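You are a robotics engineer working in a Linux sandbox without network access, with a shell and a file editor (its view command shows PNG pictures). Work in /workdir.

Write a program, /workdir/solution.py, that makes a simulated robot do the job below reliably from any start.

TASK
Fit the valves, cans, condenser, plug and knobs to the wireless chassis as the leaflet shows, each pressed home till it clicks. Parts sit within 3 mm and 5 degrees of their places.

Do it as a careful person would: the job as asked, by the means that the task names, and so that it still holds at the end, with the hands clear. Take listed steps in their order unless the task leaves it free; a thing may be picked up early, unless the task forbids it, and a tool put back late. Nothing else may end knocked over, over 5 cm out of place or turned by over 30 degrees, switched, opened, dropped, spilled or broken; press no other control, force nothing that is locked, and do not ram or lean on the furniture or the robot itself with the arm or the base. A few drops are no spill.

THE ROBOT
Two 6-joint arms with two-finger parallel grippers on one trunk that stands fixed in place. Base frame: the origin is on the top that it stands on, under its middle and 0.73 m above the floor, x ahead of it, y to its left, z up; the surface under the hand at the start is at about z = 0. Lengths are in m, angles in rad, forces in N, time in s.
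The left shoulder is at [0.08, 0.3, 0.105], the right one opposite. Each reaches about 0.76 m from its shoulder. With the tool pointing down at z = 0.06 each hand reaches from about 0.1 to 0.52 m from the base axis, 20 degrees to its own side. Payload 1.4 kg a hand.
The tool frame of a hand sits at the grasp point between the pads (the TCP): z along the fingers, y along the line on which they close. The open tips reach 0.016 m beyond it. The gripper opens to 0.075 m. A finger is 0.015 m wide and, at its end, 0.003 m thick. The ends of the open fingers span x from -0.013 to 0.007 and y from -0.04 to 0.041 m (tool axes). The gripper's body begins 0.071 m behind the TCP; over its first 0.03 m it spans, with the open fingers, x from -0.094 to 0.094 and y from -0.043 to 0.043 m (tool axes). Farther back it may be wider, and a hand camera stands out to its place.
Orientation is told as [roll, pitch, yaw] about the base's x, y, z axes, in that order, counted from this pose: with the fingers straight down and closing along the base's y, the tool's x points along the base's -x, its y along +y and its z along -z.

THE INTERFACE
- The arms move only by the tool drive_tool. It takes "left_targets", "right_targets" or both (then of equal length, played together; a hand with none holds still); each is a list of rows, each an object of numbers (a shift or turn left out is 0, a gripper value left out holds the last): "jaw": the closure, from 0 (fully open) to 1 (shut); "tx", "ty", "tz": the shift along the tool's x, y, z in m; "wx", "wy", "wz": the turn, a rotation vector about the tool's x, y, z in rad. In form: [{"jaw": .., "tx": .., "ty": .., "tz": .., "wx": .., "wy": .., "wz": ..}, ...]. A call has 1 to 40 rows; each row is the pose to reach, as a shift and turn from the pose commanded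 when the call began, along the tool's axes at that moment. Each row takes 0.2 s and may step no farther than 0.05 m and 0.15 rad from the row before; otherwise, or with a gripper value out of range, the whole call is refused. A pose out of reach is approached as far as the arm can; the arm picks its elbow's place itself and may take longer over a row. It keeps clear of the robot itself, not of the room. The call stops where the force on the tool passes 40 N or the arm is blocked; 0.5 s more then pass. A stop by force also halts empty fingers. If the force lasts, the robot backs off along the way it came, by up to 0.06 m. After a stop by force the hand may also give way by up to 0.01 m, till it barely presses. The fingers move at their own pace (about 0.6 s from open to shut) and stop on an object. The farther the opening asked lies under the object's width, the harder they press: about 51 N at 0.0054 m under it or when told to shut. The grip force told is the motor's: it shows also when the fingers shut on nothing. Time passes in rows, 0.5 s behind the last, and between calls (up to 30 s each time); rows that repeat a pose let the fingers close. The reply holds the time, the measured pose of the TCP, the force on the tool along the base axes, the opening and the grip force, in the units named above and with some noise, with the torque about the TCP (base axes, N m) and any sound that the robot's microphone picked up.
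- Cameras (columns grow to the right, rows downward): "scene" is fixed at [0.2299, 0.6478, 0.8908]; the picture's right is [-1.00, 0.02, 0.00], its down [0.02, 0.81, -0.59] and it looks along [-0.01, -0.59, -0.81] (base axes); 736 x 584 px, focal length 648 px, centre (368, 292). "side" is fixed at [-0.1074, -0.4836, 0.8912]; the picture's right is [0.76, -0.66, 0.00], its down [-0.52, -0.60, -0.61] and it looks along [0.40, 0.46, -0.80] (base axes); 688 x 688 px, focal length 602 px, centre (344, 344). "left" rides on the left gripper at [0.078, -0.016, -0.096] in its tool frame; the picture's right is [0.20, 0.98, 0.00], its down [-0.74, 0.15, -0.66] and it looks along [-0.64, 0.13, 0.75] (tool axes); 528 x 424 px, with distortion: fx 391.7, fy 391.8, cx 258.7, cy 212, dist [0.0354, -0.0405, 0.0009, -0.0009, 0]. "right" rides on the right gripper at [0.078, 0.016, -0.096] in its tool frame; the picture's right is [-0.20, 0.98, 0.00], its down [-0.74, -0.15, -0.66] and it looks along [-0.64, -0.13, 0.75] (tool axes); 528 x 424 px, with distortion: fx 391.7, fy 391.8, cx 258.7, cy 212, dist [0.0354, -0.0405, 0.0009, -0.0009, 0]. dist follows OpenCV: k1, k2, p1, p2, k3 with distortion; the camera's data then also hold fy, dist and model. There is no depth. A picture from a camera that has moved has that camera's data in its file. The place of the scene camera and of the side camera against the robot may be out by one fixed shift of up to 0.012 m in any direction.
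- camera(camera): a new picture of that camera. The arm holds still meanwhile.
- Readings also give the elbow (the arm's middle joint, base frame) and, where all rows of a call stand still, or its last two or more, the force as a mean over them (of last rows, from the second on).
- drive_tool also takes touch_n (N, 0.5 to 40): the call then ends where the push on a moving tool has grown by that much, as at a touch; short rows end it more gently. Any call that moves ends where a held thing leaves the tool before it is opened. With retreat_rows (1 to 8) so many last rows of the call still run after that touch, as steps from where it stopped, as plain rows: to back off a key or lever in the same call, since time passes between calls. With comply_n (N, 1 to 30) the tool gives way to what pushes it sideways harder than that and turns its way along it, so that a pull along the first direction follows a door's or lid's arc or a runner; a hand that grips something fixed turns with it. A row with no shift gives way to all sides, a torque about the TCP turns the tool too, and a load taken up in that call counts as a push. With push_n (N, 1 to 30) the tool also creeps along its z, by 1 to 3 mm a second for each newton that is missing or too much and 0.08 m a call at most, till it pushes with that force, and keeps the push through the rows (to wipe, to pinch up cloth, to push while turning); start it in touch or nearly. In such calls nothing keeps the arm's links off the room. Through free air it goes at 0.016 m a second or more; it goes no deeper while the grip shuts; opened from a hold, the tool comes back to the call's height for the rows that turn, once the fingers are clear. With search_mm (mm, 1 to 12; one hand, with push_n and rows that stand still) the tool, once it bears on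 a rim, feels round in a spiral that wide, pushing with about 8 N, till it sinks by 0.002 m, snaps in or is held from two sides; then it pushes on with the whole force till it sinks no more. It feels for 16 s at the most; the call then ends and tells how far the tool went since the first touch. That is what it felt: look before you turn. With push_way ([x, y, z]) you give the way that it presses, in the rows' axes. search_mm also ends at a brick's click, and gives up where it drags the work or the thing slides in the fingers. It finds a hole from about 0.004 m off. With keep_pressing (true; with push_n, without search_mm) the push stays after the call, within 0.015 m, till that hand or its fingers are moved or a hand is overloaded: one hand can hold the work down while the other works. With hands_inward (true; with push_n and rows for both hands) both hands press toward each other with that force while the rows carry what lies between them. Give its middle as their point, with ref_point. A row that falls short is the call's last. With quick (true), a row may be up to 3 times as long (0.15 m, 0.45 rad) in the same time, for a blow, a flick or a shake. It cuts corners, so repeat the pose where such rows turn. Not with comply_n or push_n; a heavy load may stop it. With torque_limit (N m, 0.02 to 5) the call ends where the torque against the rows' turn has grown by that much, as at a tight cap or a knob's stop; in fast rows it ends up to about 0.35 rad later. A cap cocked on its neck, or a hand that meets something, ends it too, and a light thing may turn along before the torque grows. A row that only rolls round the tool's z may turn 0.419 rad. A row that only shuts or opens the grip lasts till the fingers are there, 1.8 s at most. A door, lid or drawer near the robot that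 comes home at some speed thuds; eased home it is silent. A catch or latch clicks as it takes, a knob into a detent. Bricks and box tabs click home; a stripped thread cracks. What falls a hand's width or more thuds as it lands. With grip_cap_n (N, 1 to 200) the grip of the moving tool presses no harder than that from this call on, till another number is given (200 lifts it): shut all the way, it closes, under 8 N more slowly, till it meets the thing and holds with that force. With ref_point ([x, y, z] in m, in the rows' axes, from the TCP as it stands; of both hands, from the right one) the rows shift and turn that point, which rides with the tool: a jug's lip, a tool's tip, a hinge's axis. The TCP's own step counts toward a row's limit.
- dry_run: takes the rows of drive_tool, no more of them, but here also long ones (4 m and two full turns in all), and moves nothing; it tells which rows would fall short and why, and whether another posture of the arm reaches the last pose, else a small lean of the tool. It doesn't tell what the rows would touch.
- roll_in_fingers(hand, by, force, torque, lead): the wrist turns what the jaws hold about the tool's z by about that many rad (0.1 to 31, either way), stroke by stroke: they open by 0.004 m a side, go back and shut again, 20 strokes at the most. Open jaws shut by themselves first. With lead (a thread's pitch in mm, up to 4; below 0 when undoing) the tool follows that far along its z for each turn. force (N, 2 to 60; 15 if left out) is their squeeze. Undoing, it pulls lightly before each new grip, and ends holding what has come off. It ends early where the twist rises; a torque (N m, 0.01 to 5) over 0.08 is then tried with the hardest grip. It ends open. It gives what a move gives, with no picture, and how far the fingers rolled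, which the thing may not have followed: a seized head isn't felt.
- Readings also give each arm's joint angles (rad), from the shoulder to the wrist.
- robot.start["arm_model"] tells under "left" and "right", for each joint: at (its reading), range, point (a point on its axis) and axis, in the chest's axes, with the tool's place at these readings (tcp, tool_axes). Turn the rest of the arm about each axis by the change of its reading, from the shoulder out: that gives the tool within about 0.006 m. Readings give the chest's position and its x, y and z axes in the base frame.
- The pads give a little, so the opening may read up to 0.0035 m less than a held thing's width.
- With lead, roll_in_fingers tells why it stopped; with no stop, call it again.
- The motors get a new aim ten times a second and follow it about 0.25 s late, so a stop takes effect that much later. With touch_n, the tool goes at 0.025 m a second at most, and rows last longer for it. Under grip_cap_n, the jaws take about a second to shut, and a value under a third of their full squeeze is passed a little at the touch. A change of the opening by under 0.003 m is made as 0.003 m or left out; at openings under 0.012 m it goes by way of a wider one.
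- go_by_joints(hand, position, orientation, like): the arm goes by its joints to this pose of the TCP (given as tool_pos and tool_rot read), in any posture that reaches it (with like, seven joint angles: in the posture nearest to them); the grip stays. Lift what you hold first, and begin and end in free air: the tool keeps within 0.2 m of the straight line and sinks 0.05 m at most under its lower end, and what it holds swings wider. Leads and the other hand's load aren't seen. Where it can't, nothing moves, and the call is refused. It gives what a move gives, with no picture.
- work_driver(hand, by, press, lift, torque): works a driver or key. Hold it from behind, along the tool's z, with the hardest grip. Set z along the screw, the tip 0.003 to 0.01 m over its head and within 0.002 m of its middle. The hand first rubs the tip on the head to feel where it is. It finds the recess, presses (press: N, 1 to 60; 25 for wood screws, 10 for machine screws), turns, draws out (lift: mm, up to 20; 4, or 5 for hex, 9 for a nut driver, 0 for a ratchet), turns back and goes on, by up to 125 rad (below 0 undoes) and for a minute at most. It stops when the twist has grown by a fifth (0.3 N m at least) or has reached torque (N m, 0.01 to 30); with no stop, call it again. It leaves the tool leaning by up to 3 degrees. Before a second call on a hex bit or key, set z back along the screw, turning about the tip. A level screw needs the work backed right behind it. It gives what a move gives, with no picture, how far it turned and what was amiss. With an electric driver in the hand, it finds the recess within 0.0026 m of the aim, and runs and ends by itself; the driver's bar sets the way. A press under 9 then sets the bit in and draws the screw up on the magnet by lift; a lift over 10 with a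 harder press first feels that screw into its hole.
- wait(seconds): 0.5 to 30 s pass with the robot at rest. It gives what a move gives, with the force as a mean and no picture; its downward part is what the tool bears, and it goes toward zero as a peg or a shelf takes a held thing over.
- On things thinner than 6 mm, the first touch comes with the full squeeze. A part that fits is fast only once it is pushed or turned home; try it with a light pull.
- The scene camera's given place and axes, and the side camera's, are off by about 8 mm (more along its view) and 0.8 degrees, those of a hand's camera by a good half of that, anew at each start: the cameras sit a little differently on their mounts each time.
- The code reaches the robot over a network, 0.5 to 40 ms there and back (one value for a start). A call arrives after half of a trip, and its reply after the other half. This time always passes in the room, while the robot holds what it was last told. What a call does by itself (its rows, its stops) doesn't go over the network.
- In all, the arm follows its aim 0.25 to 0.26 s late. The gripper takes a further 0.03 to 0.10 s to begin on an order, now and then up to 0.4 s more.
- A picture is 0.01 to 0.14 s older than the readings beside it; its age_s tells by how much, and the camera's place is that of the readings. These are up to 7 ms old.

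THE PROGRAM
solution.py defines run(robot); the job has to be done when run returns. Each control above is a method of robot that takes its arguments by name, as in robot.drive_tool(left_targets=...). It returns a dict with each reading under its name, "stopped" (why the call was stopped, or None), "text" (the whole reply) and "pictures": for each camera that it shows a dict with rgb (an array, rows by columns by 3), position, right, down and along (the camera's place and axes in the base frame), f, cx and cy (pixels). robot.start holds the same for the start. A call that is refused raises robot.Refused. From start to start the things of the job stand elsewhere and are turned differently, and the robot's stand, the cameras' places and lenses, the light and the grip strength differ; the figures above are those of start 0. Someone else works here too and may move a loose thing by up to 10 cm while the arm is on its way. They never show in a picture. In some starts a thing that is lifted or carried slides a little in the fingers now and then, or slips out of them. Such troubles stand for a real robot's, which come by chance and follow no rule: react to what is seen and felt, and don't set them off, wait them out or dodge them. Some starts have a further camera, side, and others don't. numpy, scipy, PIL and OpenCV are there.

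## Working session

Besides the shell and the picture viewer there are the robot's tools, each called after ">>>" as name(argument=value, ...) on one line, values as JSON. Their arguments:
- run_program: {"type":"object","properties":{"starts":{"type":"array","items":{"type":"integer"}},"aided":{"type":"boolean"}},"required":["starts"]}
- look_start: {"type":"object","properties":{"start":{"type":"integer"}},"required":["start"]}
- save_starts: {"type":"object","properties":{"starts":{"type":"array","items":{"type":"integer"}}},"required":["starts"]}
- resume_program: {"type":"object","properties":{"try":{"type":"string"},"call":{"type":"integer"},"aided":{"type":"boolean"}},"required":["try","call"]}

Start 0 reads:
time_s: 0.0
left_tool_pos: [0.3975, 0.2936, 0.117]
left_tool_rot: [-0.012, 0.004, 0.002]
left_force: [0.3, -0.1, 0.1]
left_wrist_torque: [0.01, -0.03, -0.01]
left_opening: 0.075
left_finger_force: 0.0
left_joint angles: [0.01, 0.431, 0.0, 1.33, 1.384, 1.557, 0.012]
left_elbow: [0.19, 0.2989, 0.3451]
right_tool_pos: [0.3994, -0.2941, 0.1246]
right_tool_rot: [0.01, 0.007, -0.006]
right_force: [-0.3, 0.5, -0.3]
right_wrist_torque: [0.01, 0.03, -0.01]
right_opening: 0.075
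right_finger_force: 0.0
right_joint angles: [0.01, 0.445, 0.0, 1.283, 1.421, 1.56, 0.016]
right_elbow: [0.1931, -0.2991, 0.3428]
chest position: [-0.0001, -0.0001, 0.105]
chest axes: [[1.0, 0.0, 0.0], [0.0, 1.0, 0.0], [0.0, 0.0, 1.0]]
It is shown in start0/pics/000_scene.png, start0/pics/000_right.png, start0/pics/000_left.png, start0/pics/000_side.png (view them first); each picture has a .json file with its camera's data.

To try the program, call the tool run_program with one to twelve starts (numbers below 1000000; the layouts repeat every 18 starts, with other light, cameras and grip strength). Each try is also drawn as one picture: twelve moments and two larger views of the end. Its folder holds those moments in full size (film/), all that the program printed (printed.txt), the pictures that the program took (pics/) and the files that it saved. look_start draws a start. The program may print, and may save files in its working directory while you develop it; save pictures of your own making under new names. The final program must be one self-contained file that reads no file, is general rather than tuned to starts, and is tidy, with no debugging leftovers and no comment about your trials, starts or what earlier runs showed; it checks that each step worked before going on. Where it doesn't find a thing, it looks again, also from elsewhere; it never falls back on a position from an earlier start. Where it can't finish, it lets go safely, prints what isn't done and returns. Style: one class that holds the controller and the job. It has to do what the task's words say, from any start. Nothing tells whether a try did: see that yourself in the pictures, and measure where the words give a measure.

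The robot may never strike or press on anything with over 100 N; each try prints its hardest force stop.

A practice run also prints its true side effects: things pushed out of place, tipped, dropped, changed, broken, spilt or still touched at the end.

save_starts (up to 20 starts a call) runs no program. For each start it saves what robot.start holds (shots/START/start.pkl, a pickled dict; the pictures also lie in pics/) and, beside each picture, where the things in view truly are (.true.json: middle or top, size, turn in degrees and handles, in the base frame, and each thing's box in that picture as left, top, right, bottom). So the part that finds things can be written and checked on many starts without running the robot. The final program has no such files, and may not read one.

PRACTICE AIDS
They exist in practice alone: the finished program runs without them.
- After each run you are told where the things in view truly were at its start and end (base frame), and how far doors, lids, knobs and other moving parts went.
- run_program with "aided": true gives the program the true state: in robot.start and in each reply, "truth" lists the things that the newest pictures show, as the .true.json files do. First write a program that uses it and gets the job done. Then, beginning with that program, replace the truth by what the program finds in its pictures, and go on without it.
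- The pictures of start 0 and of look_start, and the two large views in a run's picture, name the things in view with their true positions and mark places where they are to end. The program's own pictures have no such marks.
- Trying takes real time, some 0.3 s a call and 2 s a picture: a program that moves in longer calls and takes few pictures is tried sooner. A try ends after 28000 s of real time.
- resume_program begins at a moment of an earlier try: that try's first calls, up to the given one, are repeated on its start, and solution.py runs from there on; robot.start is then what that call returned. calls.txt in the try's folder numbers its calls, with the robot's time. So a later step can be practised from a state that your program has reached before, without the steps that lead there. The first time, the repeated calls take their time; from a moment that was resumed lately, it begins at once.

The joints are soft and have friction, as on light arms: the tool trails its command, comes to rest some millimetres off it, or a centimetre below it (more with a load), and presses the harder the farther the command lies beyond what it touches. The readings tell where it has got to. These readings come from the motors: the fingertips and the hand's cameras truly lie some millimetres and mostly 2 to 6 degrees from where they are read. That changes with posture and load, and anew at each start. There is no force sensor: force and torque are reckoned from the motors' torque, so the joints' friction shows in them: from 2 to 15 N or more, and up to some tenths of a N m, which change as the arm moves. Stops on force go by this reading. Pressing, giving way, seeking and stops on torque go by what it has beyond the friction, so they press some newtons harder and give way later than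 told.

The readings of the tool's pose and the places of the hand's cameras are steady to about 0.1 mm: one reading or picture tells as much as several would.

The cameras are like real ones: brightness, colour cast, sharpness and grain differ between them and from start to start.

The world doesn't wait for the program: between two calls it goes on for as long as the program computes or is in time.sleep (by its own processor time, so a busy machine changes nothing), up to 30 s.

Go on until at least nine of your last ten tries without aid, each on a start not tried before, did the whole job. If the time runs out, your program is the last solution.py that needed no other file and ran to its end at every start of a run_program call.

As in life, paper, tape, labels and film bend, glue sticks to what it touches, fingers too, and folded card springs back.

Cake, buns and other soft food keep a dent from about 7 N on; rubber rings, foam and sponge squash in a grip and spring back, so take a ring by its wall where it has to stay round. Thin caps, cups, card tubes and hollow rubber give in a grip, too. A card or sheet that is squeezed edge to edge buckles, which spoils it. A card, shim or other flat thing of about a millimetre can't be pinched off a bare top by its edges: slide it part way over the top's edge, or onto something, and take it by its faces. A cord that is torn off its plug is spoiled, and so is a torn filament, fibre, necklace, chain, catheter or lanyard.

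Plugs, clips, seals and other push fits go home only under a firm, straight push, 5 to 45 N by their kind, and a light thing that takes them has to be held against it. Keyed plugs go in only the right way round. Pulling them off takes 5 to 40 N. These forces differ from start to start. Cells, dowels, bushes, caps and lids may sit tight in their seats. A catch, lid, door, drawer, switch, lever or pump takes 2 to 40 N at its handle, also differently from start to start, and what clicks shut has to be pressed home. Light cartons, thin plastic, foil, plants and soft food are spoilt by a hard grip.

```bash
cd /workdir; ls -laR . | head -50; nproc; free -g; python3 -c "import cv2, scipy, numpy; print(cv2.__version__, scipy.__version__, numpy.__version__)"; pip list 2>/dev/null
```

```text
.:
total 16
drwxr-xr-x  4 agent agent 4096 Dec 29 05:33 .
drwxr-xr-x 22 root  root  4096 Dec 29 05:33 ..
drwxr-xr-x  2 agent agent 4096 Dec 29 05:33 pics
drwxr-xr-x  3 agent agent 4096 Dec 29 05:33 start0

./pics:
total 8
drwxr-xr-x 2 agent agent 4096 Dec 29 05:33 .
drwxr-xr-x 4 agent agent 4096 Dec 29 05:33 ..

./start0:
total 12
drwxr-xr-x 3 agent agent 4096 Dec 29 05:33 .
drwxr-xr-x 4 agent agent 4096 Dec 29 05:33 ..
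drwxr-xr-x 2 agent agent 4096 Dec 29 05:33 pics

./start0/pics:
total 1892
drwxr-xr-x 2 agent agent   4096 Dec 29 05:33 .
drwxr-xr-x 3 agent agent   4096 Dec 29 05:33 ..
-rw-r--r-- 1 agent agent    278 Jan  1  1970 000_left.json
-rw-r--r-- 1 agent agent 266709 Jan  1  1970 000_left.png
-rw-r--r-- 1 agent agent    277 Jan  1  1970 000_right.json
-rw-r--r-- 1 agent agent 267942 Jan  1  1970 000_right.png
-rw-r--r-- 1 agent agent    197 Jan  1  1970 000_scene.json
-rw-r--r-- 1 agent agent 630795 Jan  1  1970 000_scene.png
-rw-r--r-- 1 agent agent    199 Jan  1  1970 000_side.json
-rw-r--r-- 1 agent agent 736681 Jan  1  1970 000_side.png
2
               total        used        free      shared  buff/cache   available
Mem:               3           0           3           0           0           3
Swap:              0           0           0
4.12.0 1.16.1 2.3.5
```

View /workdir/start0/pics/000_scene.png

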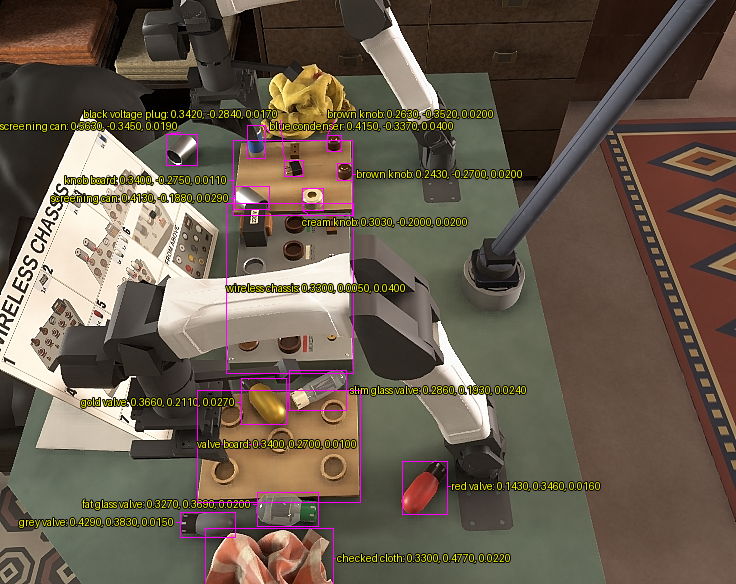

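View /workdir/start0/pics/000_side.png

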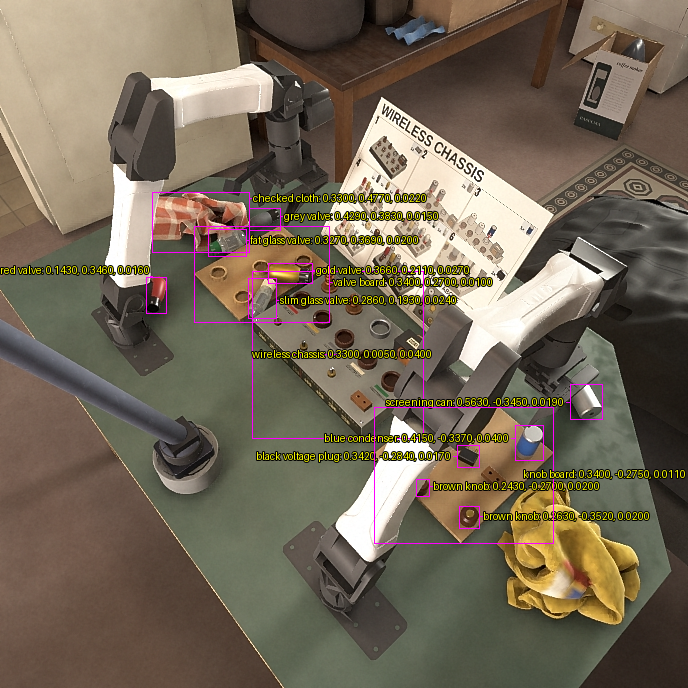

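View /workdir/start0/pics/000_left.png

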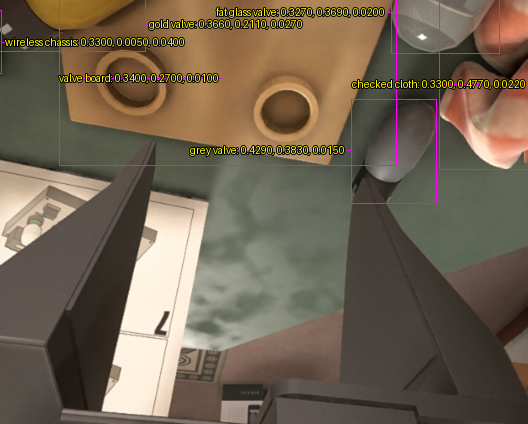

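View /workdir/start0/pics/000_right.png

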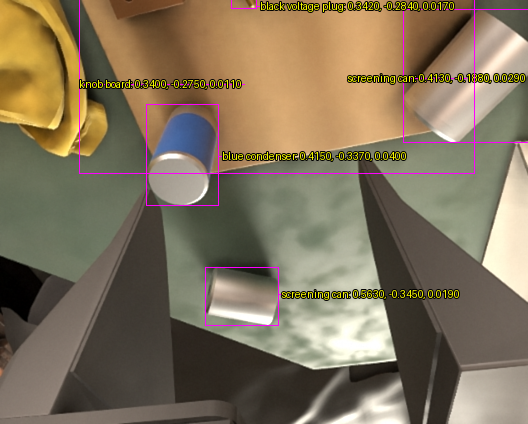

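>>> save_starts(starts=[0,1,2,3,4,5,6,7,8,9,10,11,12,13,14,15,16,17])

```text
shots/0: start.pkl, pics/000_scene.true.json, pics/000_right.true.json, pics/000_left.true.json, pics/000_side.true.json
shots/1: start.pkl, pics/000_scene.true.json, pics/000_right.true.json, pics/000_left.true.json, pics/000_side.true.json
shots/2: start.pkl, pics/000_scene.true.json, pics/000_right.true.json, pics/000_left.true.json, pics/000_side.true.json
shots/3: start.pkl, pics/000_scene.true.json, pics/000_right.true.json, pics/000_left.true.json, pics/000_side.true.json
shots/4: start.pkl, pics/000_scene.true.json, pics/000_right.true.json, pics/000_left.true.json, pics/000_side.true.json
shots/5: start.pkl, pics/000_scene.true.json, pics/000_right.true.json, pics/000_left.true.json, pics/000_side.true.json
shots/6: start.pkl, pics/000_scene.true.json, pics/000_right.true.json, pics/000_left.true.json, pics/000_side.true.json
shots/7: start.pkl, pics/000_scene.true.json, pics/000_right.true.json, pics/000_left.true.json, pics/000_side.true.json
shots/8: start.pkl, pics/000_scene.true.json, pics/000_right.true.json, pics/000_left.true.json, pics/000_side.true.json
shots/9: start.pkl, pics/000_scene.true.json, pics/000_right.true.json, pics/000_left.true.json, pics/000_side.true.json
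shots/10: start.pkl, pics/000_scene.true.json, pics/000_right.true.json, pics/000_left.true.json, pics/000_side.true.json
shots/11: start.pkl, pics/000_scene.true.json, pics/000_right.true.json, pics/000_left.true.json, pics/000_side.true.json
shots/12: start.pkl, pics/000_scene.true.json, pics/000_right.true.json, pics/000_left.true.json, pics/000_side.true.json
shots/13: start.pkl, pics/000_scene.true.json, pics/000_right.true.json, pics/000_left.true.json, pics/000_side.true.json
shots/14: start.pkl, pics/000_scene.true.json, pics/000_right.true.json, pics/000_left.true.json, pics/000_side.true.json
shots/15: start.pkl, pics/000_scene.true.json, pics/000_right.true.json, pics/000_left.true.json, pics/000_side.true.json
shots/16: start.pkl, pics/000_scene.true.json, pics/000_right.true.json, pics/000_left.true.json, pics/000_side.true.json
shots/17: start.pkl, pics/000_scene.true.json, pics/000_right.true.json, pics/000_left.true.json, pics/000_side.true.json
```

```bash
cd /workdir; cat start0/pics/*.json; echo; ls -R shots | head -40; python3 --version; python3 -c "import matplotlib" ; python3 -c "import torch"; python3 -c "import sklearn"; python3 -c "import numba"; which gcc g++ cc
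```

```text
{"position": [0.3192, 0.2782, 0.2133], "right": [-0.2049, 0.9788, -0.0109], "down": [0.7412, 0.1624, 0.6513], "along": [0.6393, 0.1254, -0.7587], "f": 391.7, "cx": 258.7, "cy": 212.0, "fy": 391.8, "dist": [0.0354, -0.0405, 0.0009, -0.0009, 0], "model": "radial", "age_s": 0.125}{"position": [0.3208, -0.2791, 0.2204], "right": [0.2076, 0.9782, 0.0095], "down": [0.7431, -0.1641, 0.6487], "along": [0.6361, -0.1276, -0.761], "f": 391.7, "cx": 258.7, "cy": 212.0, "fy": 391.8, "dist": [0.0354, -0.0405, 0.0009, -0.0009, 0], "model": "radial", "age_s": 0.12}{"position": [0.2299, 0.6478, 0.8908], "right": [-0.9997, 0.0224, 0.0], "down": [0.0181, 0.8096, -0.5867], "along": [-0.0131, -0.5866, -0.8098], "f": 648.2, "cx": 368.0, "cy": 292.0, "age_s": 0.13}{"position": [-0.1074, -0.4836, 0.8912], "right": [0.7556, -0.6551, 0.0], "down": [-0.5208, -0.6007, -0.6066], "along": [0.3973, 0.4583, -0.795], "f": 601.8, "cx": 344.0, "cy": 344.0, "age_s": 0.113}
shots:
0
1
10
11
12
13
14
15
16
17
2
3
4
5
6
7
8
9

shots/0:
pics
start.pkl

shots/0/pics:
000_left.json
000_left.png
000_left.true.json
000_right.json
000_right.png
000_right.true.json
000_scene.json
000_scene.png
000_scene.true.json
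000_side.json
000_side.png
000_side.true.json

shots/1:
pics
Python 3.13.15Traceback (most recent call last):
  File "<string>", line 1, in <module>
    import matplotlib
ModuleNotFoundError: No module named 'matplotlib'
Traceback (most recent call last):
  File "<string>", line 1, in <module>
    import torch
ModuleNotFoundError: No module named 'torch'
Traceback (most recent call last):
  File "<string>", line 1, in <module>
    import sklearn
ModuleNotFoundError: No module named 'sklearn'
Traceback (most recent call last):
  File "<string>", line 1, in <module>
    import numba
ModuleNotFoundError: No module named 'numba'
which: no gcc in (/usr/local/sbin:/usr/local/bin:/usr/sbin:/usr/bin:/sbin:/bin)
which: no g++ in (/usr/local/sbin:/usr/local/bin:/usr/sbin:/usr/bin:/sbin:/bin)
which: no cc in (/usr/local/sbin:/usr/local/bin:/usr/sbin:/usr/bin:/sbin:/bin)
```

```bash
cd /workdir; cat shots/0/pics/000_scene.true.json; echo; python3 -c "
import pickle
d=pickle.load(open('shots/0/start.pkl','rb'))
for k,v in d.items():
    if k=='pictures':
        for c,p in v.items(): print(c,{kk:(vv if kk!='rgb' else vv.shape) for kk,vv in p.items()})
    else: print(k,':',v)
"
```

```text
{"time_s": 0.0, "things": [{"name": "wireless chassis", "centre": [0.33, 0.005, 0.04], "size": [0.3, 0.19, 0.08], "yaw": -90.0, "tilt": 0, "foot_top_z": [0.0, 0.08], "box": [226, 203, 353, 373]}, {"name": "red valve", "centre": [0.143, 0.346, 0.016], "size": [0.032, 0.032, 0.078], "yaw": 139.0, "tilt": 90, "foot_top_z": [-0.006, 0.038], "box": [402, 461, 447, 514]}, {"name": "gold valve", "centre": [0.366, 0.211, 0.027], "size": [0.034, 0.034, 0.086], "yaw": 35.0, "tilt": 90, "foot_top_z": [0.01, 0.044], "box": [241, 378, 286, 424]}, {"name": "grey valve", "centre": [0.429, 0.383, 0.015], "size":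 [0.03, 0.03, 0.068], "yaw": 86.0, "tilt": 90, "foot_top_z": [-0.004, 0.033], "box": [180, 512, 235, 537]}, {"name": "slim glass valve", "centre": [0.286, 0.193, 0.024], "size": [0.029, 0.029, 0.088], "yaw": 128.0, "tilt": 92, "foot_top_z": [0.006, 0.043], "box": [289, 370, 346, 410]}, {"name": "fat glass valve", "centre": [0.327, 0.369, 0.02], "size": [0.04, 0.04, 0.08], "yaw": 83.0, "tilt": 90, "foot_top_z": [-0.003, 0.042], "box": [257, 492, 318, 526]}, {"name": "screening can", "centre": [0.413, -0.188, 0.029], "size": [0.038, 0.038, 0.052], "yaw": 137.0, "tilt": 90, "foot_top_z": [0.01, 0.048], "box": [235, 186, 269, 209]}, {"name": "screening can", "centre": [0.563, -0.345, 0.019], "size": [0.038, 0.038, 0.052], "yaw": 152.0, "tilt": 90, "foot_top_z": [-0.007, 0.045], "box": [166, 134, 197, 165]}, {"name": "blue condenser", "centre": [0.415, -0.337, 0.04], "size": [0.03, 0.03, 0.06], "yaw": -90.0, "tilt": 0, "foot_top_z": [0.01, 0.07], "box": [247, 125, 265, 158]}, {"name": "brown knob", "centre": [0.263, -0.352, 0.02], "size": [0.027, 0.027, 0.02], "yaw": 45.0, "tilt": 0, "foot_top_z": [0.01, 0.03], "box": [327, 135, 341, 151]}, {"name": "cream knob", "centre": [0.303, -0.2, 0.02], "size": [0.038, 0.038, 0.02], "yaw": -92.0, "tilt": 0, "foot_top_z": [0.01, 0.03], "box": [302, 188, 323, 210]}, {"name": "brown knob", "centre": [0.243, -0.27, 0.02], "size": [0.027, 0.027, 0.02], "yaw": -9.0, "tilt": 0, "foot_top_z": [0.01, 0.03], "box": [337, 163, 352, 180]}, {"name": "black voltage plug", "centre": [0.342, -0.284, 0.017], "size": [0.028, 0.014, 0.03], "yaw": -73.0, "tilt": 90, "foot_top_z": [0.01, 0.024], "box": [284, 160, 303, 176]}, {"name": "valve board", "centre": [0.34, 0.27, 0.01], "size": [0.16, 0.22, 0.019], "yaw": -90.0, "tilt": 0, "foot_top_z": [0.0, 0.019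], "box": [197, 390, 360, 502]}, {"name": "knob board", "centre": [0.34, -0.275, 0.011], "size": [0.19, 0.22, 0.021], "yaw": -90.0, "tilt": 0, "foot_top_z": [0.0, 0.021], "box": [233, 140, 352, 215]}, {"name": "checked cloth", "centre": [0.33, 0.477, 0.022], "corners": [[0.429, 0.46, 0.005], [0.278, 0.594, 0.028], [0.192, 0.529, 0.001], [0.297, 0.388, 0.001]], "top_z": 0.068, "own_corners": [[0.297, 0.388, 0.001], [0.413, 0.452, 0.001], [0.427, 0.48, 0.001], [0.192, 0.529, 0.001]], "lies_open": 0.28, "box": [205, 528, 333, 584]}]}
stopped : None
text : time_s: 0.0
left_tool_pos: [0.3975, 0.2936, 0.117]
left_tool_rot: [-0.012, 0.004, 0.002]
left_force: [0.3, -0.1, 0.1]
left_wrist_torque: [0.01, -0.03, -0.01]
left_opening: 0.075
left_finger_force: 0.0
left_joint angles: [0.01, 0.431, 0.0, 1.33, 1.384, 1.557, 0.012]
left_elbow: [0.19, 0.2989, 0.3451]
right_tool_pos: [0.3994, -0.2941, 0.1246]
right_tool_rot: [0.01, 0.007, -0.006]
right_force: [-0.3, 0.5, -0.3]
right_wrist_torque: [0.01, 0.03, -0.01]
right_opening: 0.075
right_finger_force: 0.0
right_joint angles: [0.01, 0.445, 0.0, 1.283, 1.421, 1.56, 0.016]
right_elbow: [0.1931, -0.2991, 0.3428]
chest position: [-0.0001, -0.0001, 0.105]
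chest axes: [[1.0, 0.0, 0.0], [0.0, 1.0, 0.0], [0.0, 0.0, 1.0]]
time_s : 0.0
left_tool_pos : [0.3975, 0.2936, 0.117]
left_tool_rot : [-0.012, 0.004, 0.002]
left_force : [0.3, -0.1, 0.1]
left_wrist_torque : [0.01, -0.03, -0.01]
left_opening : 0.075
left_finger_force : 0.0
left_joint angles : [0.01, 0.431, 0.0, 1.33, 1.384, 1.557, 0.012]
left_elbow : [0.19, 0.2989, 0.3451]
right_tool_pos : [0.3994, -0.2941, 0.1246]
right_tool_rot : [0.01, 0.007, -0.006]
right_force : [-0.3, 0.5, -0.3]
right_wrist_torque : [0.01, 0.03, -0.01]
right_opening : 0.075
right_finger_force : 0.0
right_joint angles : [0.01, 0.445, 0.0, 1.283, 1.421, 1.56, 0.016]
right_elbow : [0.1931, -0.2991, 0.3428]
chest position : [-0.0001, -0.0001, 0.105]
chest axes : [[1.0, 0.0, 0.0], [0.0, 1.0, 0.0], [0.0, 0.0, 1.0]]
scene {'position': array([0.2299, 0.6478, 0.8908]), 'right': array([-0.9997,  0.0224,  0.    ]), 'down': array([ 0.0181,  0.8096, -0.5867]), 'along': array([-0.0131, -0.5866, -0.8098]), 'f': 648.2, 'cx': 368.0, 'cy': 292.0, 'age_s': 0.13, 'rgb': (584, 736, 3)}
right {'position': array([ 0.3208, -0.2791,  0.2204]), 'right': array([0.2076, 0.9782, 0.0095]), 'down': array([ 0.7431, -0.1641,  0.6487]), 'along': array([ 0.6361, -0.1276, -0.761 ]), 'f': 391.7, 'cx': 258.7, 'cy': 212.0, 'fy': 391.8, 'dist': array([ 0.0354, -0.0405,  0.0009, -0.0009,  0.    ]), 'model': 'radial', 'age_s': 0.12, 'rgb': (424, 528, 3)}
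left {'position': array([0.3192, 0.2782, 0.2133]), 'right': array([-0.2049,  0.9788, -0.0109]), 'down': array([0.7412, 0.1624, 0.6513]), 'along': array([ 0.6393,  0.1254, -0.7587]), 'f': 391.7, 'cx': 258.7, 'cy': 212.0, 'fy': 391.8, 'dist': array([ 0.0354, -0.0405,  0.0009, -0.0009,  0.    ]), 'model': 'radial', 'age_s': 0.125, 'rgb': (424, 528, 3)}
side {'position': array([-0.1074, -0.4836,  0.8912]), 'right': array([ 0.7556, -0.6551,  0.    ]), 'down': array([-0.5208, -0.6007, -0.6066]), 'along': array([ 0.3973,  0.4583, -0.795 ]), 'f': 601.8, 'cx': 344.0, 'cy': 344.0, 'age_s': 0.113, 'rgb': (688, 688, 3)}
arm_model : {'left': {'at': [0.01082, 0.43162, 0.00017, 1.33012, 1.38317, 1.55771, 0.01274], 'range': [[-2.58309, 3.01942], [-1.53589, 2.05949], [0.0, 0.0], [0.03491, 3.05433], [-1.53589, 1.53589], [0.03491, 3.10669], [-2.05949, 2.05949]], 'point': [[0.06, 0.3, -0.0409], [0.08, 0.2998, 0.0], [0.08, 0.2998, 0.0], [0.1904, 0.2986, 0.2398], [0.4424, 0.2958, 0.2522], [0.4816, 0.2954, 0.1781], [0.442, 0.2954, 0.1429]], 'axis': [[0.0, 0.0, -1.0], [0.0109, 0.9999, 0.0], [0.0, 0.0, 0.0], [0.0109, 0.9999, 0.0], [0.0109, 0.9999, 0.0], [0.9999, -0.0109, -0.0034], [0.0035, 0.0131, 0.9999]], 'slides': [False, False, False, False, False, False, False], 'tcp': [0.3975, 0.2936, 0.0121], 'tool_axes': [[-1.0, -0.0018, 0.0036], [-0.0018, 0.9999, -0.0131], [-0.0035, -0.0131, -0.9999]]}, 'right': {'at': [0.01012, 0.44419, 0.0, 1.28317, 1.4214, 1.55998, 0.01501], 'range': [[-2.58309, 3.01942], [-1.53589, 2.05949], [0.0, 0.0], [0.03491, 3.05433], [-1.53589, 1.53589], [0.03491, 3.10669], [-2.05949, 2.05949]], 'point': [[0.06, -0.3, -0.0409], [0.08, -0.2998, 0.0], [0.08, -0.2998, 0.0], [0.1935, -0.2986, 0.2384], [0.4448, -0.2961, 0.2595], [0.4838, -0.2957, 0.1852], [0.444, -0.2957, 0.1502]],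 'axis': [[0.0, 0.0, 1.0], [-0.0102, 0.9999, 0.0], [0.0, 0.0, 0.0], [-0.0102, 0.9999, 0.0], [-0.0102, 0.9999, 0.0], [-0.9999, -0.0102, 0.0072], [-0.0073, 0.0107, -0.9999]], 'slides': [False, False, False, False, False, False, False], 'tcp': [0.3991, -0.2941, 0.0195], 'tool_axes': [[-1.0, 0.0048, 0.0074], [0.0049, 0.9999, 0.0106], [-0.0073, 0.0107, -0.9999]]}}
```

View /workdir/shots/0/pics/000_scene.png

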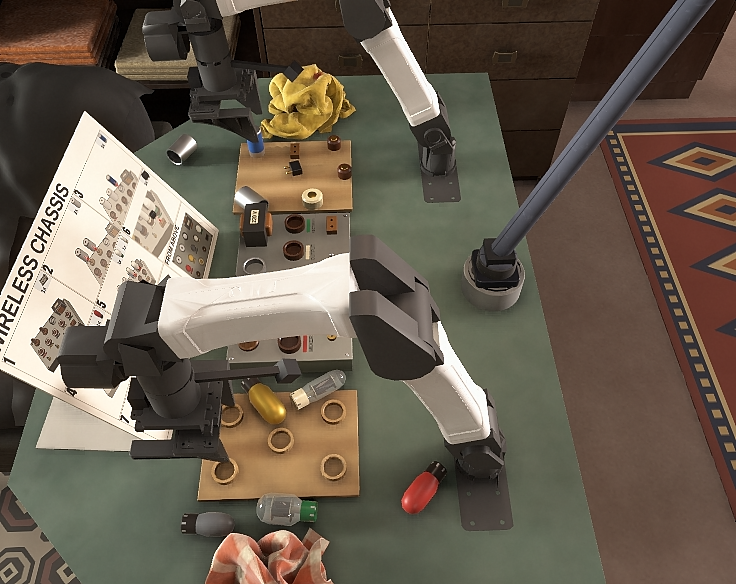

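View /workdir/shots/0/pics/000_side.png

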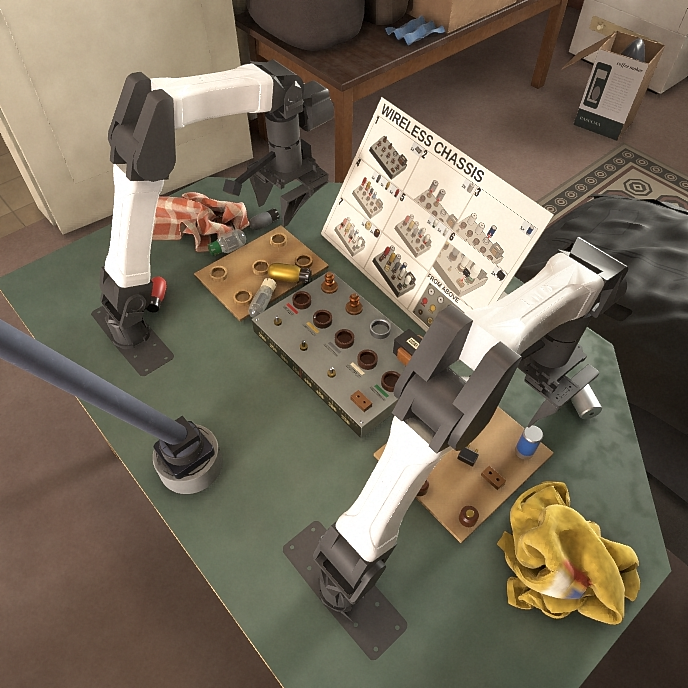

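```bash
cd /workdir; mkdir -p tmp; cat > tools_m.py <<'EOF'
import cv2, numpy as np, sys, os
def montage(files, cols, out, scale=1.0, labels=None):
    ims=[]
    for i,f in enumerate(files):
        im=cv2.imread(f) if isinstance(f,str) else f.copy()
        if scale!=1: im=cv2.resize(im,None,fx=scale,fy=scale,interpolation=cv2.INTER_AREA if scale<1 else cv2.INTER_CUBIC)
        if labels: cv2.putText(im,str(labels[i]),(4,18),cv2.FONT_HERSHEY_SIMPLEX,0.6,(0,255,255),2)
        ims.append(im)
    h=max(i.shape[0] for i in ims); w=max(i.shape[1] for i in ims)
    rows=(len(ims)+cols-1)//cols
    M=np.zeros((rows*h,cols*w,3),np.uint8)
    for k,im in enumerate(ims):
        M[(k//cols)*h:(k//cols)*h+im.shape[0],(k%cols)*w:(k%cols)*w+im.shape[1]]=im
    cv2.imwrite(out,M)
EOF
python3 -c "
from tools_m import *
for k in range(3):
    montage([f'shots/{i}/pics/000_scene.png' for i in range(6*k,6*k+6)],3,f'tmp/m{k}.png',0.85,list(range(6*k,6*k+6)))
import json
for i in range(18):
    T={}
    for c in ['scene','side','left','right']:
        for n,t in enumerate(json.load(open(f'shots/{i}/pics/000_{c}.true.json'))['things']):
            T[(t['name'],tuple(t['centre']))]=t
    print('---',i)
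    print('; '.join(f\"{t['name']} {t['centre']} y{t.get('yaw')} t{t.get('tilt')}\" for k,t in sorted(T.items())))
"
```

```text
--- 0
black voltage plug [0.342, -0.284, 0.017] y-73.0 t90; blue condenser [0.415, -0.337, 0.04] y-90.0 t0; brown knob [0.243, -0.27, 0.02] y-9.0 t0; brown knob [0.263, -0.352, 0.02] y45.0 t0; checked cloth [0.33, 0.477, 0.022] yNone tNone; cream knob [0.303, -0.2, 0.02] y-92.0 t0; fat glass valve [0.327, 0.369, 0.02] y83.0 t90; gold valve [0.366, 0.211, 0.027] y35.0 t90; grey valve [0.429, 0.383, 0.015] y86.0 t90; knob board [0.34, -0.275, 0.011] y-90.0 t0; red valve [0.143, 0.346, 0.016] y139.0 t90; screening can [0.413, -0.188, 0.029] y137.0 t90; screening can [0.563, -0.345, 0.019] y152.0 t90; slim glass valve [0.286, 0.193, 0.024] y128.0 t92; valve board [0.34, 0.27, 0.01] y-90.0 t0; wireless chassis [0.33, 0.005, 0.04] y-90.0 t0
--- 1
black voltage plug [0.458, -0.367, 0.014] y139.0 t104; blue condenser [0.39, -0.342, 0.025] y31.0 t90; brown knob [0.263, -0.351, 0.02] y10.0 t0; brown knob [0.337, -0.278, 0.02] y-117.0 t0; checked cloth [0.329, 0.478, 0.022] yNone tNone; cream knob [0.332, -0.171, 0.017] y128.0 t24; fat glass valve [0.315, 0.375, 0.02] y91.0 t90; gold valve [0.415, 0.228, 0.053] y-90.0 t0; grey valve [0.415, 0.312, 0.044] y-90.0 t0; knob board [0.34, -0.275, 0.011] y-90.0 t0; red valve [0.362, 0.31, 0.025] y89.0 t90; screening can [0.415, -0.213, 0.036] y-90.0 t0; screening can [0.493, -0.335, 0.019] y-67.0 t90; slim glass valve [0.265, 0.228, 0.054] y-90.0 t0; valve board [0.34, 0.27, 0.01] y-90.0 t0; wireless chassis [0.26, 0.02, 0.04] y-91.0 t0
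--- 2
black voltage plug [0.275, -0.352, 0.017] y-37.0 t90; blue condenser [0.404, -0.327, 0.025] y146.0 t90; brown knob [0.22, -0.238, 0.016] y47.0 t33; brown knob [0.32, -0.306, 0.02] y-123.0 t0; checked cloth [0.329, 0.477, 0.022] yNone tNone; cream knob [0.355, -0.249, 0.02] y-173.0 t0; fat glass valve [0.353, 0.337, 0.03] y175.0 t90; gold valve [0.433, 0.232, 0.053] y-84.0 t0; grey valve [0.424, 0.315, 0.044] y-84.0 t0; knob board [0.34, -0.275, 0.011] y-90.0 t0; red valve [0.288, 0.332, 0.025] y-77.0 t90; screening can [0.388, -0.164, 0.019] y91.0 t89; screening can [0.415, -0.275, 0.036] y-90.0 t0; slim glass valve [0.374, 0.19, 0.024] y60.0 t90; valve board [0.354, 0.265, 0.01] y-84.0 t0; wireless chassis [0.33, 0.005, 0.04] y-90.0 t0
--- 3
black voltage plug [0.272, -0.173, 0.01] y180.0 t104; blue condenser [0.475, -0.33, 0.02] y1.0 t101; brown knob [0.253, -0.29, 0.02] y88.0 t0; brown knob [0.265, -0.225, 0.02] y-90.0 t0; checked cloth [0.329, 0.477, 0.022] yNone tNone; cream knob [0.33, -0.186, 0.02] y26.0 t0; fat glass valve [0.34, 0.27, 0.05] y-90.0 t0; gold valve [0.415, 0.228, 0.053] y-90.0 t0; grey valve [0.415, 0.312, 0.044] y-90.0 t0; knob board [0.34, -0.275, 0.011] y-90.0 t0; red valve [0.204, 0.354, 0.015] y120.0 t90; screening can [0.392, -0.295, 0.029] y-34.0 t90; screening can [0.426, -0.183, 0.029] y-38.0 t90; slim glass valve [0.308, 0.193, 0.025] y101.0 t90; valve board [0.34, 0.27, 0.01] y-90.0 t0; wireless chassis [0.31, 0.01, 0.04] y153.0 t0
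--- 4
black voltage plug [0.24, -0.217, 0.017] y61.0 t90; blue condenser [0.475, -0.271, 0.02] y-32.0 t79; brown knob [0.294, -0.333, 0.02] y-27.0 t0; brown knob [0.447, -0.204, 0.02] y139.0 t0; checked cloth [0.329, 0.477, 0.022] yNone tNone; cream knob [0.34, -0.255, 0.02] y-90.0 t0; fat glass valve [0.382, 0.213, 0.03] y41.0 t90; gold valve [0.431, 0.241, 0.053] y-88.0 t0; grey valve [0.333, 0.348, 0.025] y-73.0 t90; knob board [0.34, -0.275, 0.011] y-90.0 t0; red valve [0.414, 0.385, 0.016] y111.0 t90; screening can [0.324, -0.202, 0.029] y-109.0 t90; screening can [0.463, -0.331, 0.025] y37.0 t107; slim glass valve [0.198, 0.319, 0.014] y175.0 t90; valve board [0.355, 0.28, 0.01] y-88.0 t0; wireless chassis [0.296, 0.018, 0.04] y13.0 t0
--- 5
black voltage plug [0.242, -0.358, 0.017] y179.0 t90; blue condenser [0.431, -0.334, 0.025] y38.0 t90; brown knob [0.263, -0.272, 0.02] y-143.0 t0; brown knob [0.275, -0.183, 0.02] y93.0 t0; checked cloth [0.329, 0.478, 0.022] yNone tNone; cream knob [0.34, -0.255, 0.02] y-90.0 t0; fat glass valve [0.309, 0.183, 0.03] y-11.0 t90; gold valve [0.387, 0.388, 0.016] y-101.0 t90; grey valve [0.436, 0.268, 0.044] y-103.0 t0; knob board [0.34, -0.275, 0.011] y-90.0 t0; red valve [0.304, 0.392, 0.016] y93.0 t85; screening can [0.415, -0.213, 0.036] y-90.0 t0; screening can [0.471, -0.234, 0.019] y94.0 t90; slim glass valve [0.237, 0.207, 0.024] y-19.0 t91; valve board [0.354, 0.244, 0.01] y-103.0 t0; wireless chassis [0.308, -0.033, 0.04] y-169.0 t0
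--- 6
black voltage plug [0.312, -0.348, 0.017] y75.0 t90; blue condenser [0.475, -0.254, 0.015] y-89.0 t90; brown knob [0.265, -0.305, 0.02] y-90.0 t0; brown knob [0.268, -0.167, 0.013] y-178.0 t90; checked cloth [0.329, 0.477, 0.022] yNone tNone; cream knob [0.316, -0.229, 0.02] y-113.0 t0; fat glass valve [0.369, 0.229, 0.029] y-102.0 t90; gold valve [0.337, 0.327, 0.027] y-31.0 t90; grey valve [0.433, 0.31, 0.044] y-93.0 t0; knob board [0.34, -0.275, 0.011] y-90.0 t0; red valve [0.233, 0.357, 0.02] y-170.0 t102; screening can [0.405, -0.189, 0.029] y-56.0 t90; screening can [0.415, -0.275, 0.036] y-90.0 t0; slim glass valve [0.279, 0.235, 0.054] y-93.0 t0; valve board [0.356, 0.272, 0.01] y-93.0 t0; wireless chassis [0.373, 0.011, 0.04] y-92.0 t0
--- 7
black voltage plug [0.374, -0.337, 0.017] y-172.0 t90; blue condenser [0.477, -0.34, 0.02] y-49.0 t79; brown knob [0.219, -0.261, 0.015] y85.0 t29; brown knob [0.265, -0.305, 0.02] y-90.0 t0; checked cloth [0.329, 0.477, 0.022] yNone tNone; cream knob [0.303, -0.19, 0.02] y159.0 t0; fat glass valve [0.229, 0.252, 0.03] y-26.0 t90; gold valve [0.41, 0.236, 0.053] y-90.0 t0; grey valve [0.41, 0.32, 0.044] y-90.0 t0; knob board [0.34, -0.275, 0.011] y-90.0 t0; red valve [0.352, 0.317, 0.025] y-99.0 t90; screening can [0.418, -0.329, 0.029] y179.0 t90; screening can [0.419, -0.182, 0.028] y135.0 t88; slim glass valve [0.303, 0.217, 0.024] y-3.0 t90; valve board [0.335, 0.278, 0.01] y-90.0 t0; wireless chassis [0.308, -0.009, 0.04] y-165.0 t0
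--- 8
black voltage plug [0.34, -0.285, 0.026] y-90.0 t0; blue condenser [0.503, -0.301, 0.015] y-37.0 t90; brown knob [0.235, -0.203, 0.02] y16.0 t0; brown knob [0.25, -0.276, 0.02] y163.0 t0; cream knob [0.325, -0.18, 0.02] y-79.0 t0; fat glass valve [0.34, 0.332, 0.05] y-98.0 t0; gold valve [0.343, 0.259, 0.027] y160.0 t90; grey valve [0.37, 0.384, 0.025] y101.0 t90; knob board [0.34, -0.225, 0.011] y-90.0 t0; red valve [0.559, 0.386, 0.016] y9.0 t90; screening can [0.391, -0.23, 0.029] y38.0 t90; screening can [0.415, -0.147, 0.029] y23.0 t90; slim glass valve [0.419, 0.32, 0.025] y-63.0 t90; valve board [0.34, 0.332, 0.01] y-98.0 t0; wireless chassis [0.33, 0.055, 0.04] y-90.0 t0; yellow shirt [0.317, -0.429, 0.024] yNone tNone
--- 9
black voltage plug [0.223, -0.371, 0.01] y-90.0 t104; blue condenser [0.382, -0.389, 0.025] y169.0 t90; brown knob [0.258, -0.243, 0.02] y-54.0 t0; brown knob [0.288, -0.345, 0.02] y-149.0 t0; checked cloth [0.329, 0.427, 0.022] yNone tNone; cream knob [0.337, -0.285, 0.02] y133.0 t0; fat glass valve [0.331, 0.294, 0.03] y-33.0 t90; gold valve [0.414, 0.178, 0.053] y-91.0 t0; grey valve [0.416, 0.262, 0.044] y-91.0 t0; knob board [0.34, -0.325, 0.011] y-90.0 t0; red valve [0.266, 0.264, 0.049] y-91.0 t0; screening can [0.429, -0.225, 0.029] y72.0 t116; screening can [0.548, -0.427, 0.019] y143.0 t90; slim glass valve [0.309, 0.198, 0.025] y24.0 t90; valve board [0.34, 0.221, 0.01] y-91.0 t0; wireless chassis [0.33, -0.045, 0.04] y-90.0 t0
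--- 10
black voltage plug [0.297, -0.265, 0.017] y-5.0 t90; blue condenser [0.378, -0.236, 0.025] y174.0 t90; brown knob [0.24, -0.093, 0.02] y162.0 t0; brown knob [0.285, -0.222, 0.02] y139.0 t0; cream knob [0.391, -0.106, 0.02] y139.0 t0; fat glass valve [0.357, 0.339, 0.03] y103.0 t90; gold valve [0.32, 0.468, 0.021] y69.0 t100; grey valve [0.415, 0.412, 0.044] y-90.0 t0; knob board [0.34, -0.175, 0.011] y-90.0 t0; red valve [0.273, 0.275, 0.016] y-90.0 t90; screening can [0.321, -0.098, 0.029] y126.0 t90; screening can [0.444, -0.181, 0.029] y141.0 t90; slim glass valve [0.218, 0.385, 0.021] y98.0 t105; valve board [0.34, 0.37, 0.01] y-90.0 t0; wireless chassis [0.274, 0.106, 0.04] y-93.0 t0; yellow shirt [0.317, -0.379, 0.024] yNone tNone
--- 11
black voltage plug [0.311, -0.203, 0.017] y15.0 t90; blue condenser [0.342, -0.33, 0.025] y148.0 t90; brown knob [0.188, -0.224, 0.02] y167.0 t0; brown knob [0.26, -0.317, 0.02] y-68.0 t0; checked cloth [0.279, 0.477, 0.022] yNone tNone; cream knob [0.29, -0.255, 0.02] y-90.0 t0; fat glass valve [0.213, 0.263, 0.03] y-73.0 t90; gold valve [0.28, 0.38, 0.016] y116.0 t90; grey valve [0.312, 0.197, 0.025] y25.0 t90; knob board [0.29, -0.275, 0.011] y-90.0 t0; red valve [0.377, 0.384, 0.015] y87.0 t90; screening can [0.386, -0.208, 0.029] y34.0 t90; screening can [0.508, -0.337, 0.019] y151.0 t90; slim glass valve [0.181, 0.199, 0.025] y90.0 t90; valve board [0.29, 0.27, 0.01] y-90.0 t0; wireless chassis [0.252, 0.024, 0.04] y-173.0 t0
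--- 12
black voltage plug [0.364, -0.22, 0.013] y-89.0 t90; blue condenser [0.512, -0.239, 0.015] y-115.0 t90; brown knob [0.237, -0.388, 0.02] y88.0 t0; brown knob [0.288, -0.328, 0.02] y118.0 t0; checked cloth [0.329, 0.427, 0.022] yNone tNone; cream knob [0.34, -0.305, 0.02] y-90.0 t0; fat glass valve [0.355, 0.157, 0.03] y-34.0 t90; gold valve [0.415, 0.178, 0.053] y-90.0 t0; grey valve [0.176, 0.148, 0.015] y16.0 t90; knob board [0.34, -0.325, 0.011] y-90.0 t0; red valve [0.457, 0.343, 0.016] y48.0 t90; screening can [0.415, -0.325, 0.036] y-90.0 t0; screening can [0.415, -0.263, 0.036] y-90.0 t0; slim glass valve [0.338, 0.306, 0.023] y45.0 t108; valve board [0.34, 0.22, 0.01] y-90.0 t0; wireless chassis [0.271, -0.046, 0.04] y-158.0 t0
--- 13
black voltage plug [0.363, -0.163, 0.017] y180.0 t90; blue condenser [0.473, -0.215, 0.02] y67.0 t78; brown knob [0.22, -0.225, 0.015] y-130.0 t32; brown knob [0.282, -0.229, 0.02] y-104.0 t0; cream knob [0.34, -0.205, 0.02] y-90.0 t0; fat glass valve [0.364, 0.261, 0.03] y-9.0 t91; gold valve [0.415, 0.278, 0.053] y-90.0 t0; grey valve [0.469, 0.341, 0.02] y-49.0 t76; knob board [0.34, -0.225, 0.011] y-90.0 t0; red valve [0.355, 0.358, 0.026] y-143.0 t90; screening can [0.401, -0.237, 0.029] y-111.0 t90; screening can [0.415, -0.163, 0.036] y-90.0 t0; slim glass valve [0.239, 0.261, 0.024] y24.0 t90; valve board [0.34, 0.32, 0.01] y-90.0 t0; wireless chassis [0.282, 0.056, 0.04] y-141.0 t0; yellow shirt [0.317, -0.429, 0.024] yNone tNone
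--- 14
black voltage plug [0.313, -0.356, 0.017] y-150.0 t90; blue condenser [0.415, -0.337, 0.04] y-90.0 t0; brown knob [0.225, -0.175, 0.016] y-63.0 t36; brown knob [0.247, -0.284, 0.02] y-87.0 t0; checked cloth [0.329, 0.477, 0.022] yNone tNone; cream knob [0.348, -0.187, 0.02] y-108.0 t0; fat glass valve [0.336, 0.266, 0.05] y-81.0 t0; gold valve [0.31, 0.323, 0.027] y-135.0 t90; grey valve [0.368, 0.213, 0.025] y-42.0 t90; knob board [0.34, -0.275, 0.011] y-90.0 t0; red valve [0.256, 0.295, 0.049] y-81.0 t0; screening can [0.415, -0.213, 0.036] y-90.0 t0; screening can [0.469, -0.297, 0.024] y35.0 t105; slim glass valve [0.431, 0.347, 0.025] y107.0 t90; valve board [0.336, 0.266, 0.01] y-81.0 t0; wireless chassis [0.32, 0.044, 0.04] y175.0 t0
--- 15
black voltage plug [0.238, -0.263, 0.017] y-57.0 t90; blue condenser [0.512, -0.361, 0.015] y-136.0 t90; brown knob [0.265, -0.355, 0.02] y-90.0 t0; brown knob [0.292, -0.408, 0.02] y-11.0 t0; checked cloth [0.329, 0.427, 0.022] yNone tNone; cream knob [0.349, -0.241, 0.02] y-16.0 t0; fat glass valve [0.487, 0.154, 0.02] y0.0 t90; gold valve [0.357, 0.155, 0.027] y-112.0 t90; grey valve [0.415, 0.262, 0.044] y-90.0 t0; knob board [0.34, -0.325, 0.011] y-90.0 t0; red valve [0.321, 0.298, 0.026] y-172.0 t93; screening can [0.415, -0.263, 0.036] y-90.0 t0; screening can [0.437, -0.324, 0.029] y-52.0 t90; slim glass valve [0.187, 0.179, 0.015] y-172.0 t90; valve board [0.34, 0.22, 0.01] y-90.0 t0; wireless chassis [0.33, -0.045, 0.04] y-90.0 t0
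--- 16
black voltage plug [0.397, -0.348, 0.017] y46.0 t90; blue condenser [0.534, -0.388, 0.015] y138.0 t90; brown knob [0.241, -0.358, 0.02] y-92.0 t0; brown knob [0.248, -0.31, 0.02] y24.0 t0; checked cloth [0.329, 0.477, 0.022] yNone tNone; cream knob [0.283, -0.232, 0.02] y-93.0 t0; fat glass valve [0.34, 0.27, 0.05] y-90.0 t0; gold valve [0.415, 0.228, 0.053] y-90.0 t0; grey valve [0.314, 0.338, 0.025] y-144.0 t90; knob board [0.34, -0.275, 0.011] y-90.0 t0; red valve [0.168, 0.124, 0.016] y49.0 t90; screening can [0.372, -0.272, 0.029] y10.0 t90; screening can [0.445, -0.196, 0.029] y77.0 t90; slim glass valve [0.341, 0.196, 0.024] y7.0 t92; valve board [0.34, 0.27, 0.01] y-90.0 t0; wireless chassis [0.304, 0.002, 0.04] y16.0 t0
--- 17
black voltage plug [0.34, -0.285, 0.026] y-90.0 t0; blue condenser [0.415, -0.287, 0.04] y-90.0 t0; brown knob [0.265, -0.255, 0.02] y-90.0 t0; brown knob [0.28, -0.301, 0.02] y47.0 t0; cream knob [0.422, -0.136, 0.02] y-15.0 t0; fat glass valve [0.249, 0.461, 0.02] y-109.0 t90; gold valve [0.415, 0.278, 0.053] y-90.0 t0; grey valve [0.328, 0.417, 0.019] y64.0 t104; knob board [0.34, -0.225, 0.011] y-90.0 t0; red valve [0.361, 0.262, 0.026] y-1.0 t90; screening can [0.314, -0.137, 0.029] y170.0 t90; screening can [0.501, -0.236, 0.019] y5.0 t90; slim glass valve [0.313, 0.287, 0.025] y5.0 t90; valve board [0.34, 0.32, 0.01] y-90.0 t0; wireless chassis [0.298, 0.029, 0.04] y1.0 t0; yellow shirt [0.317, -0.429, 0.024] yNone tNone
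```

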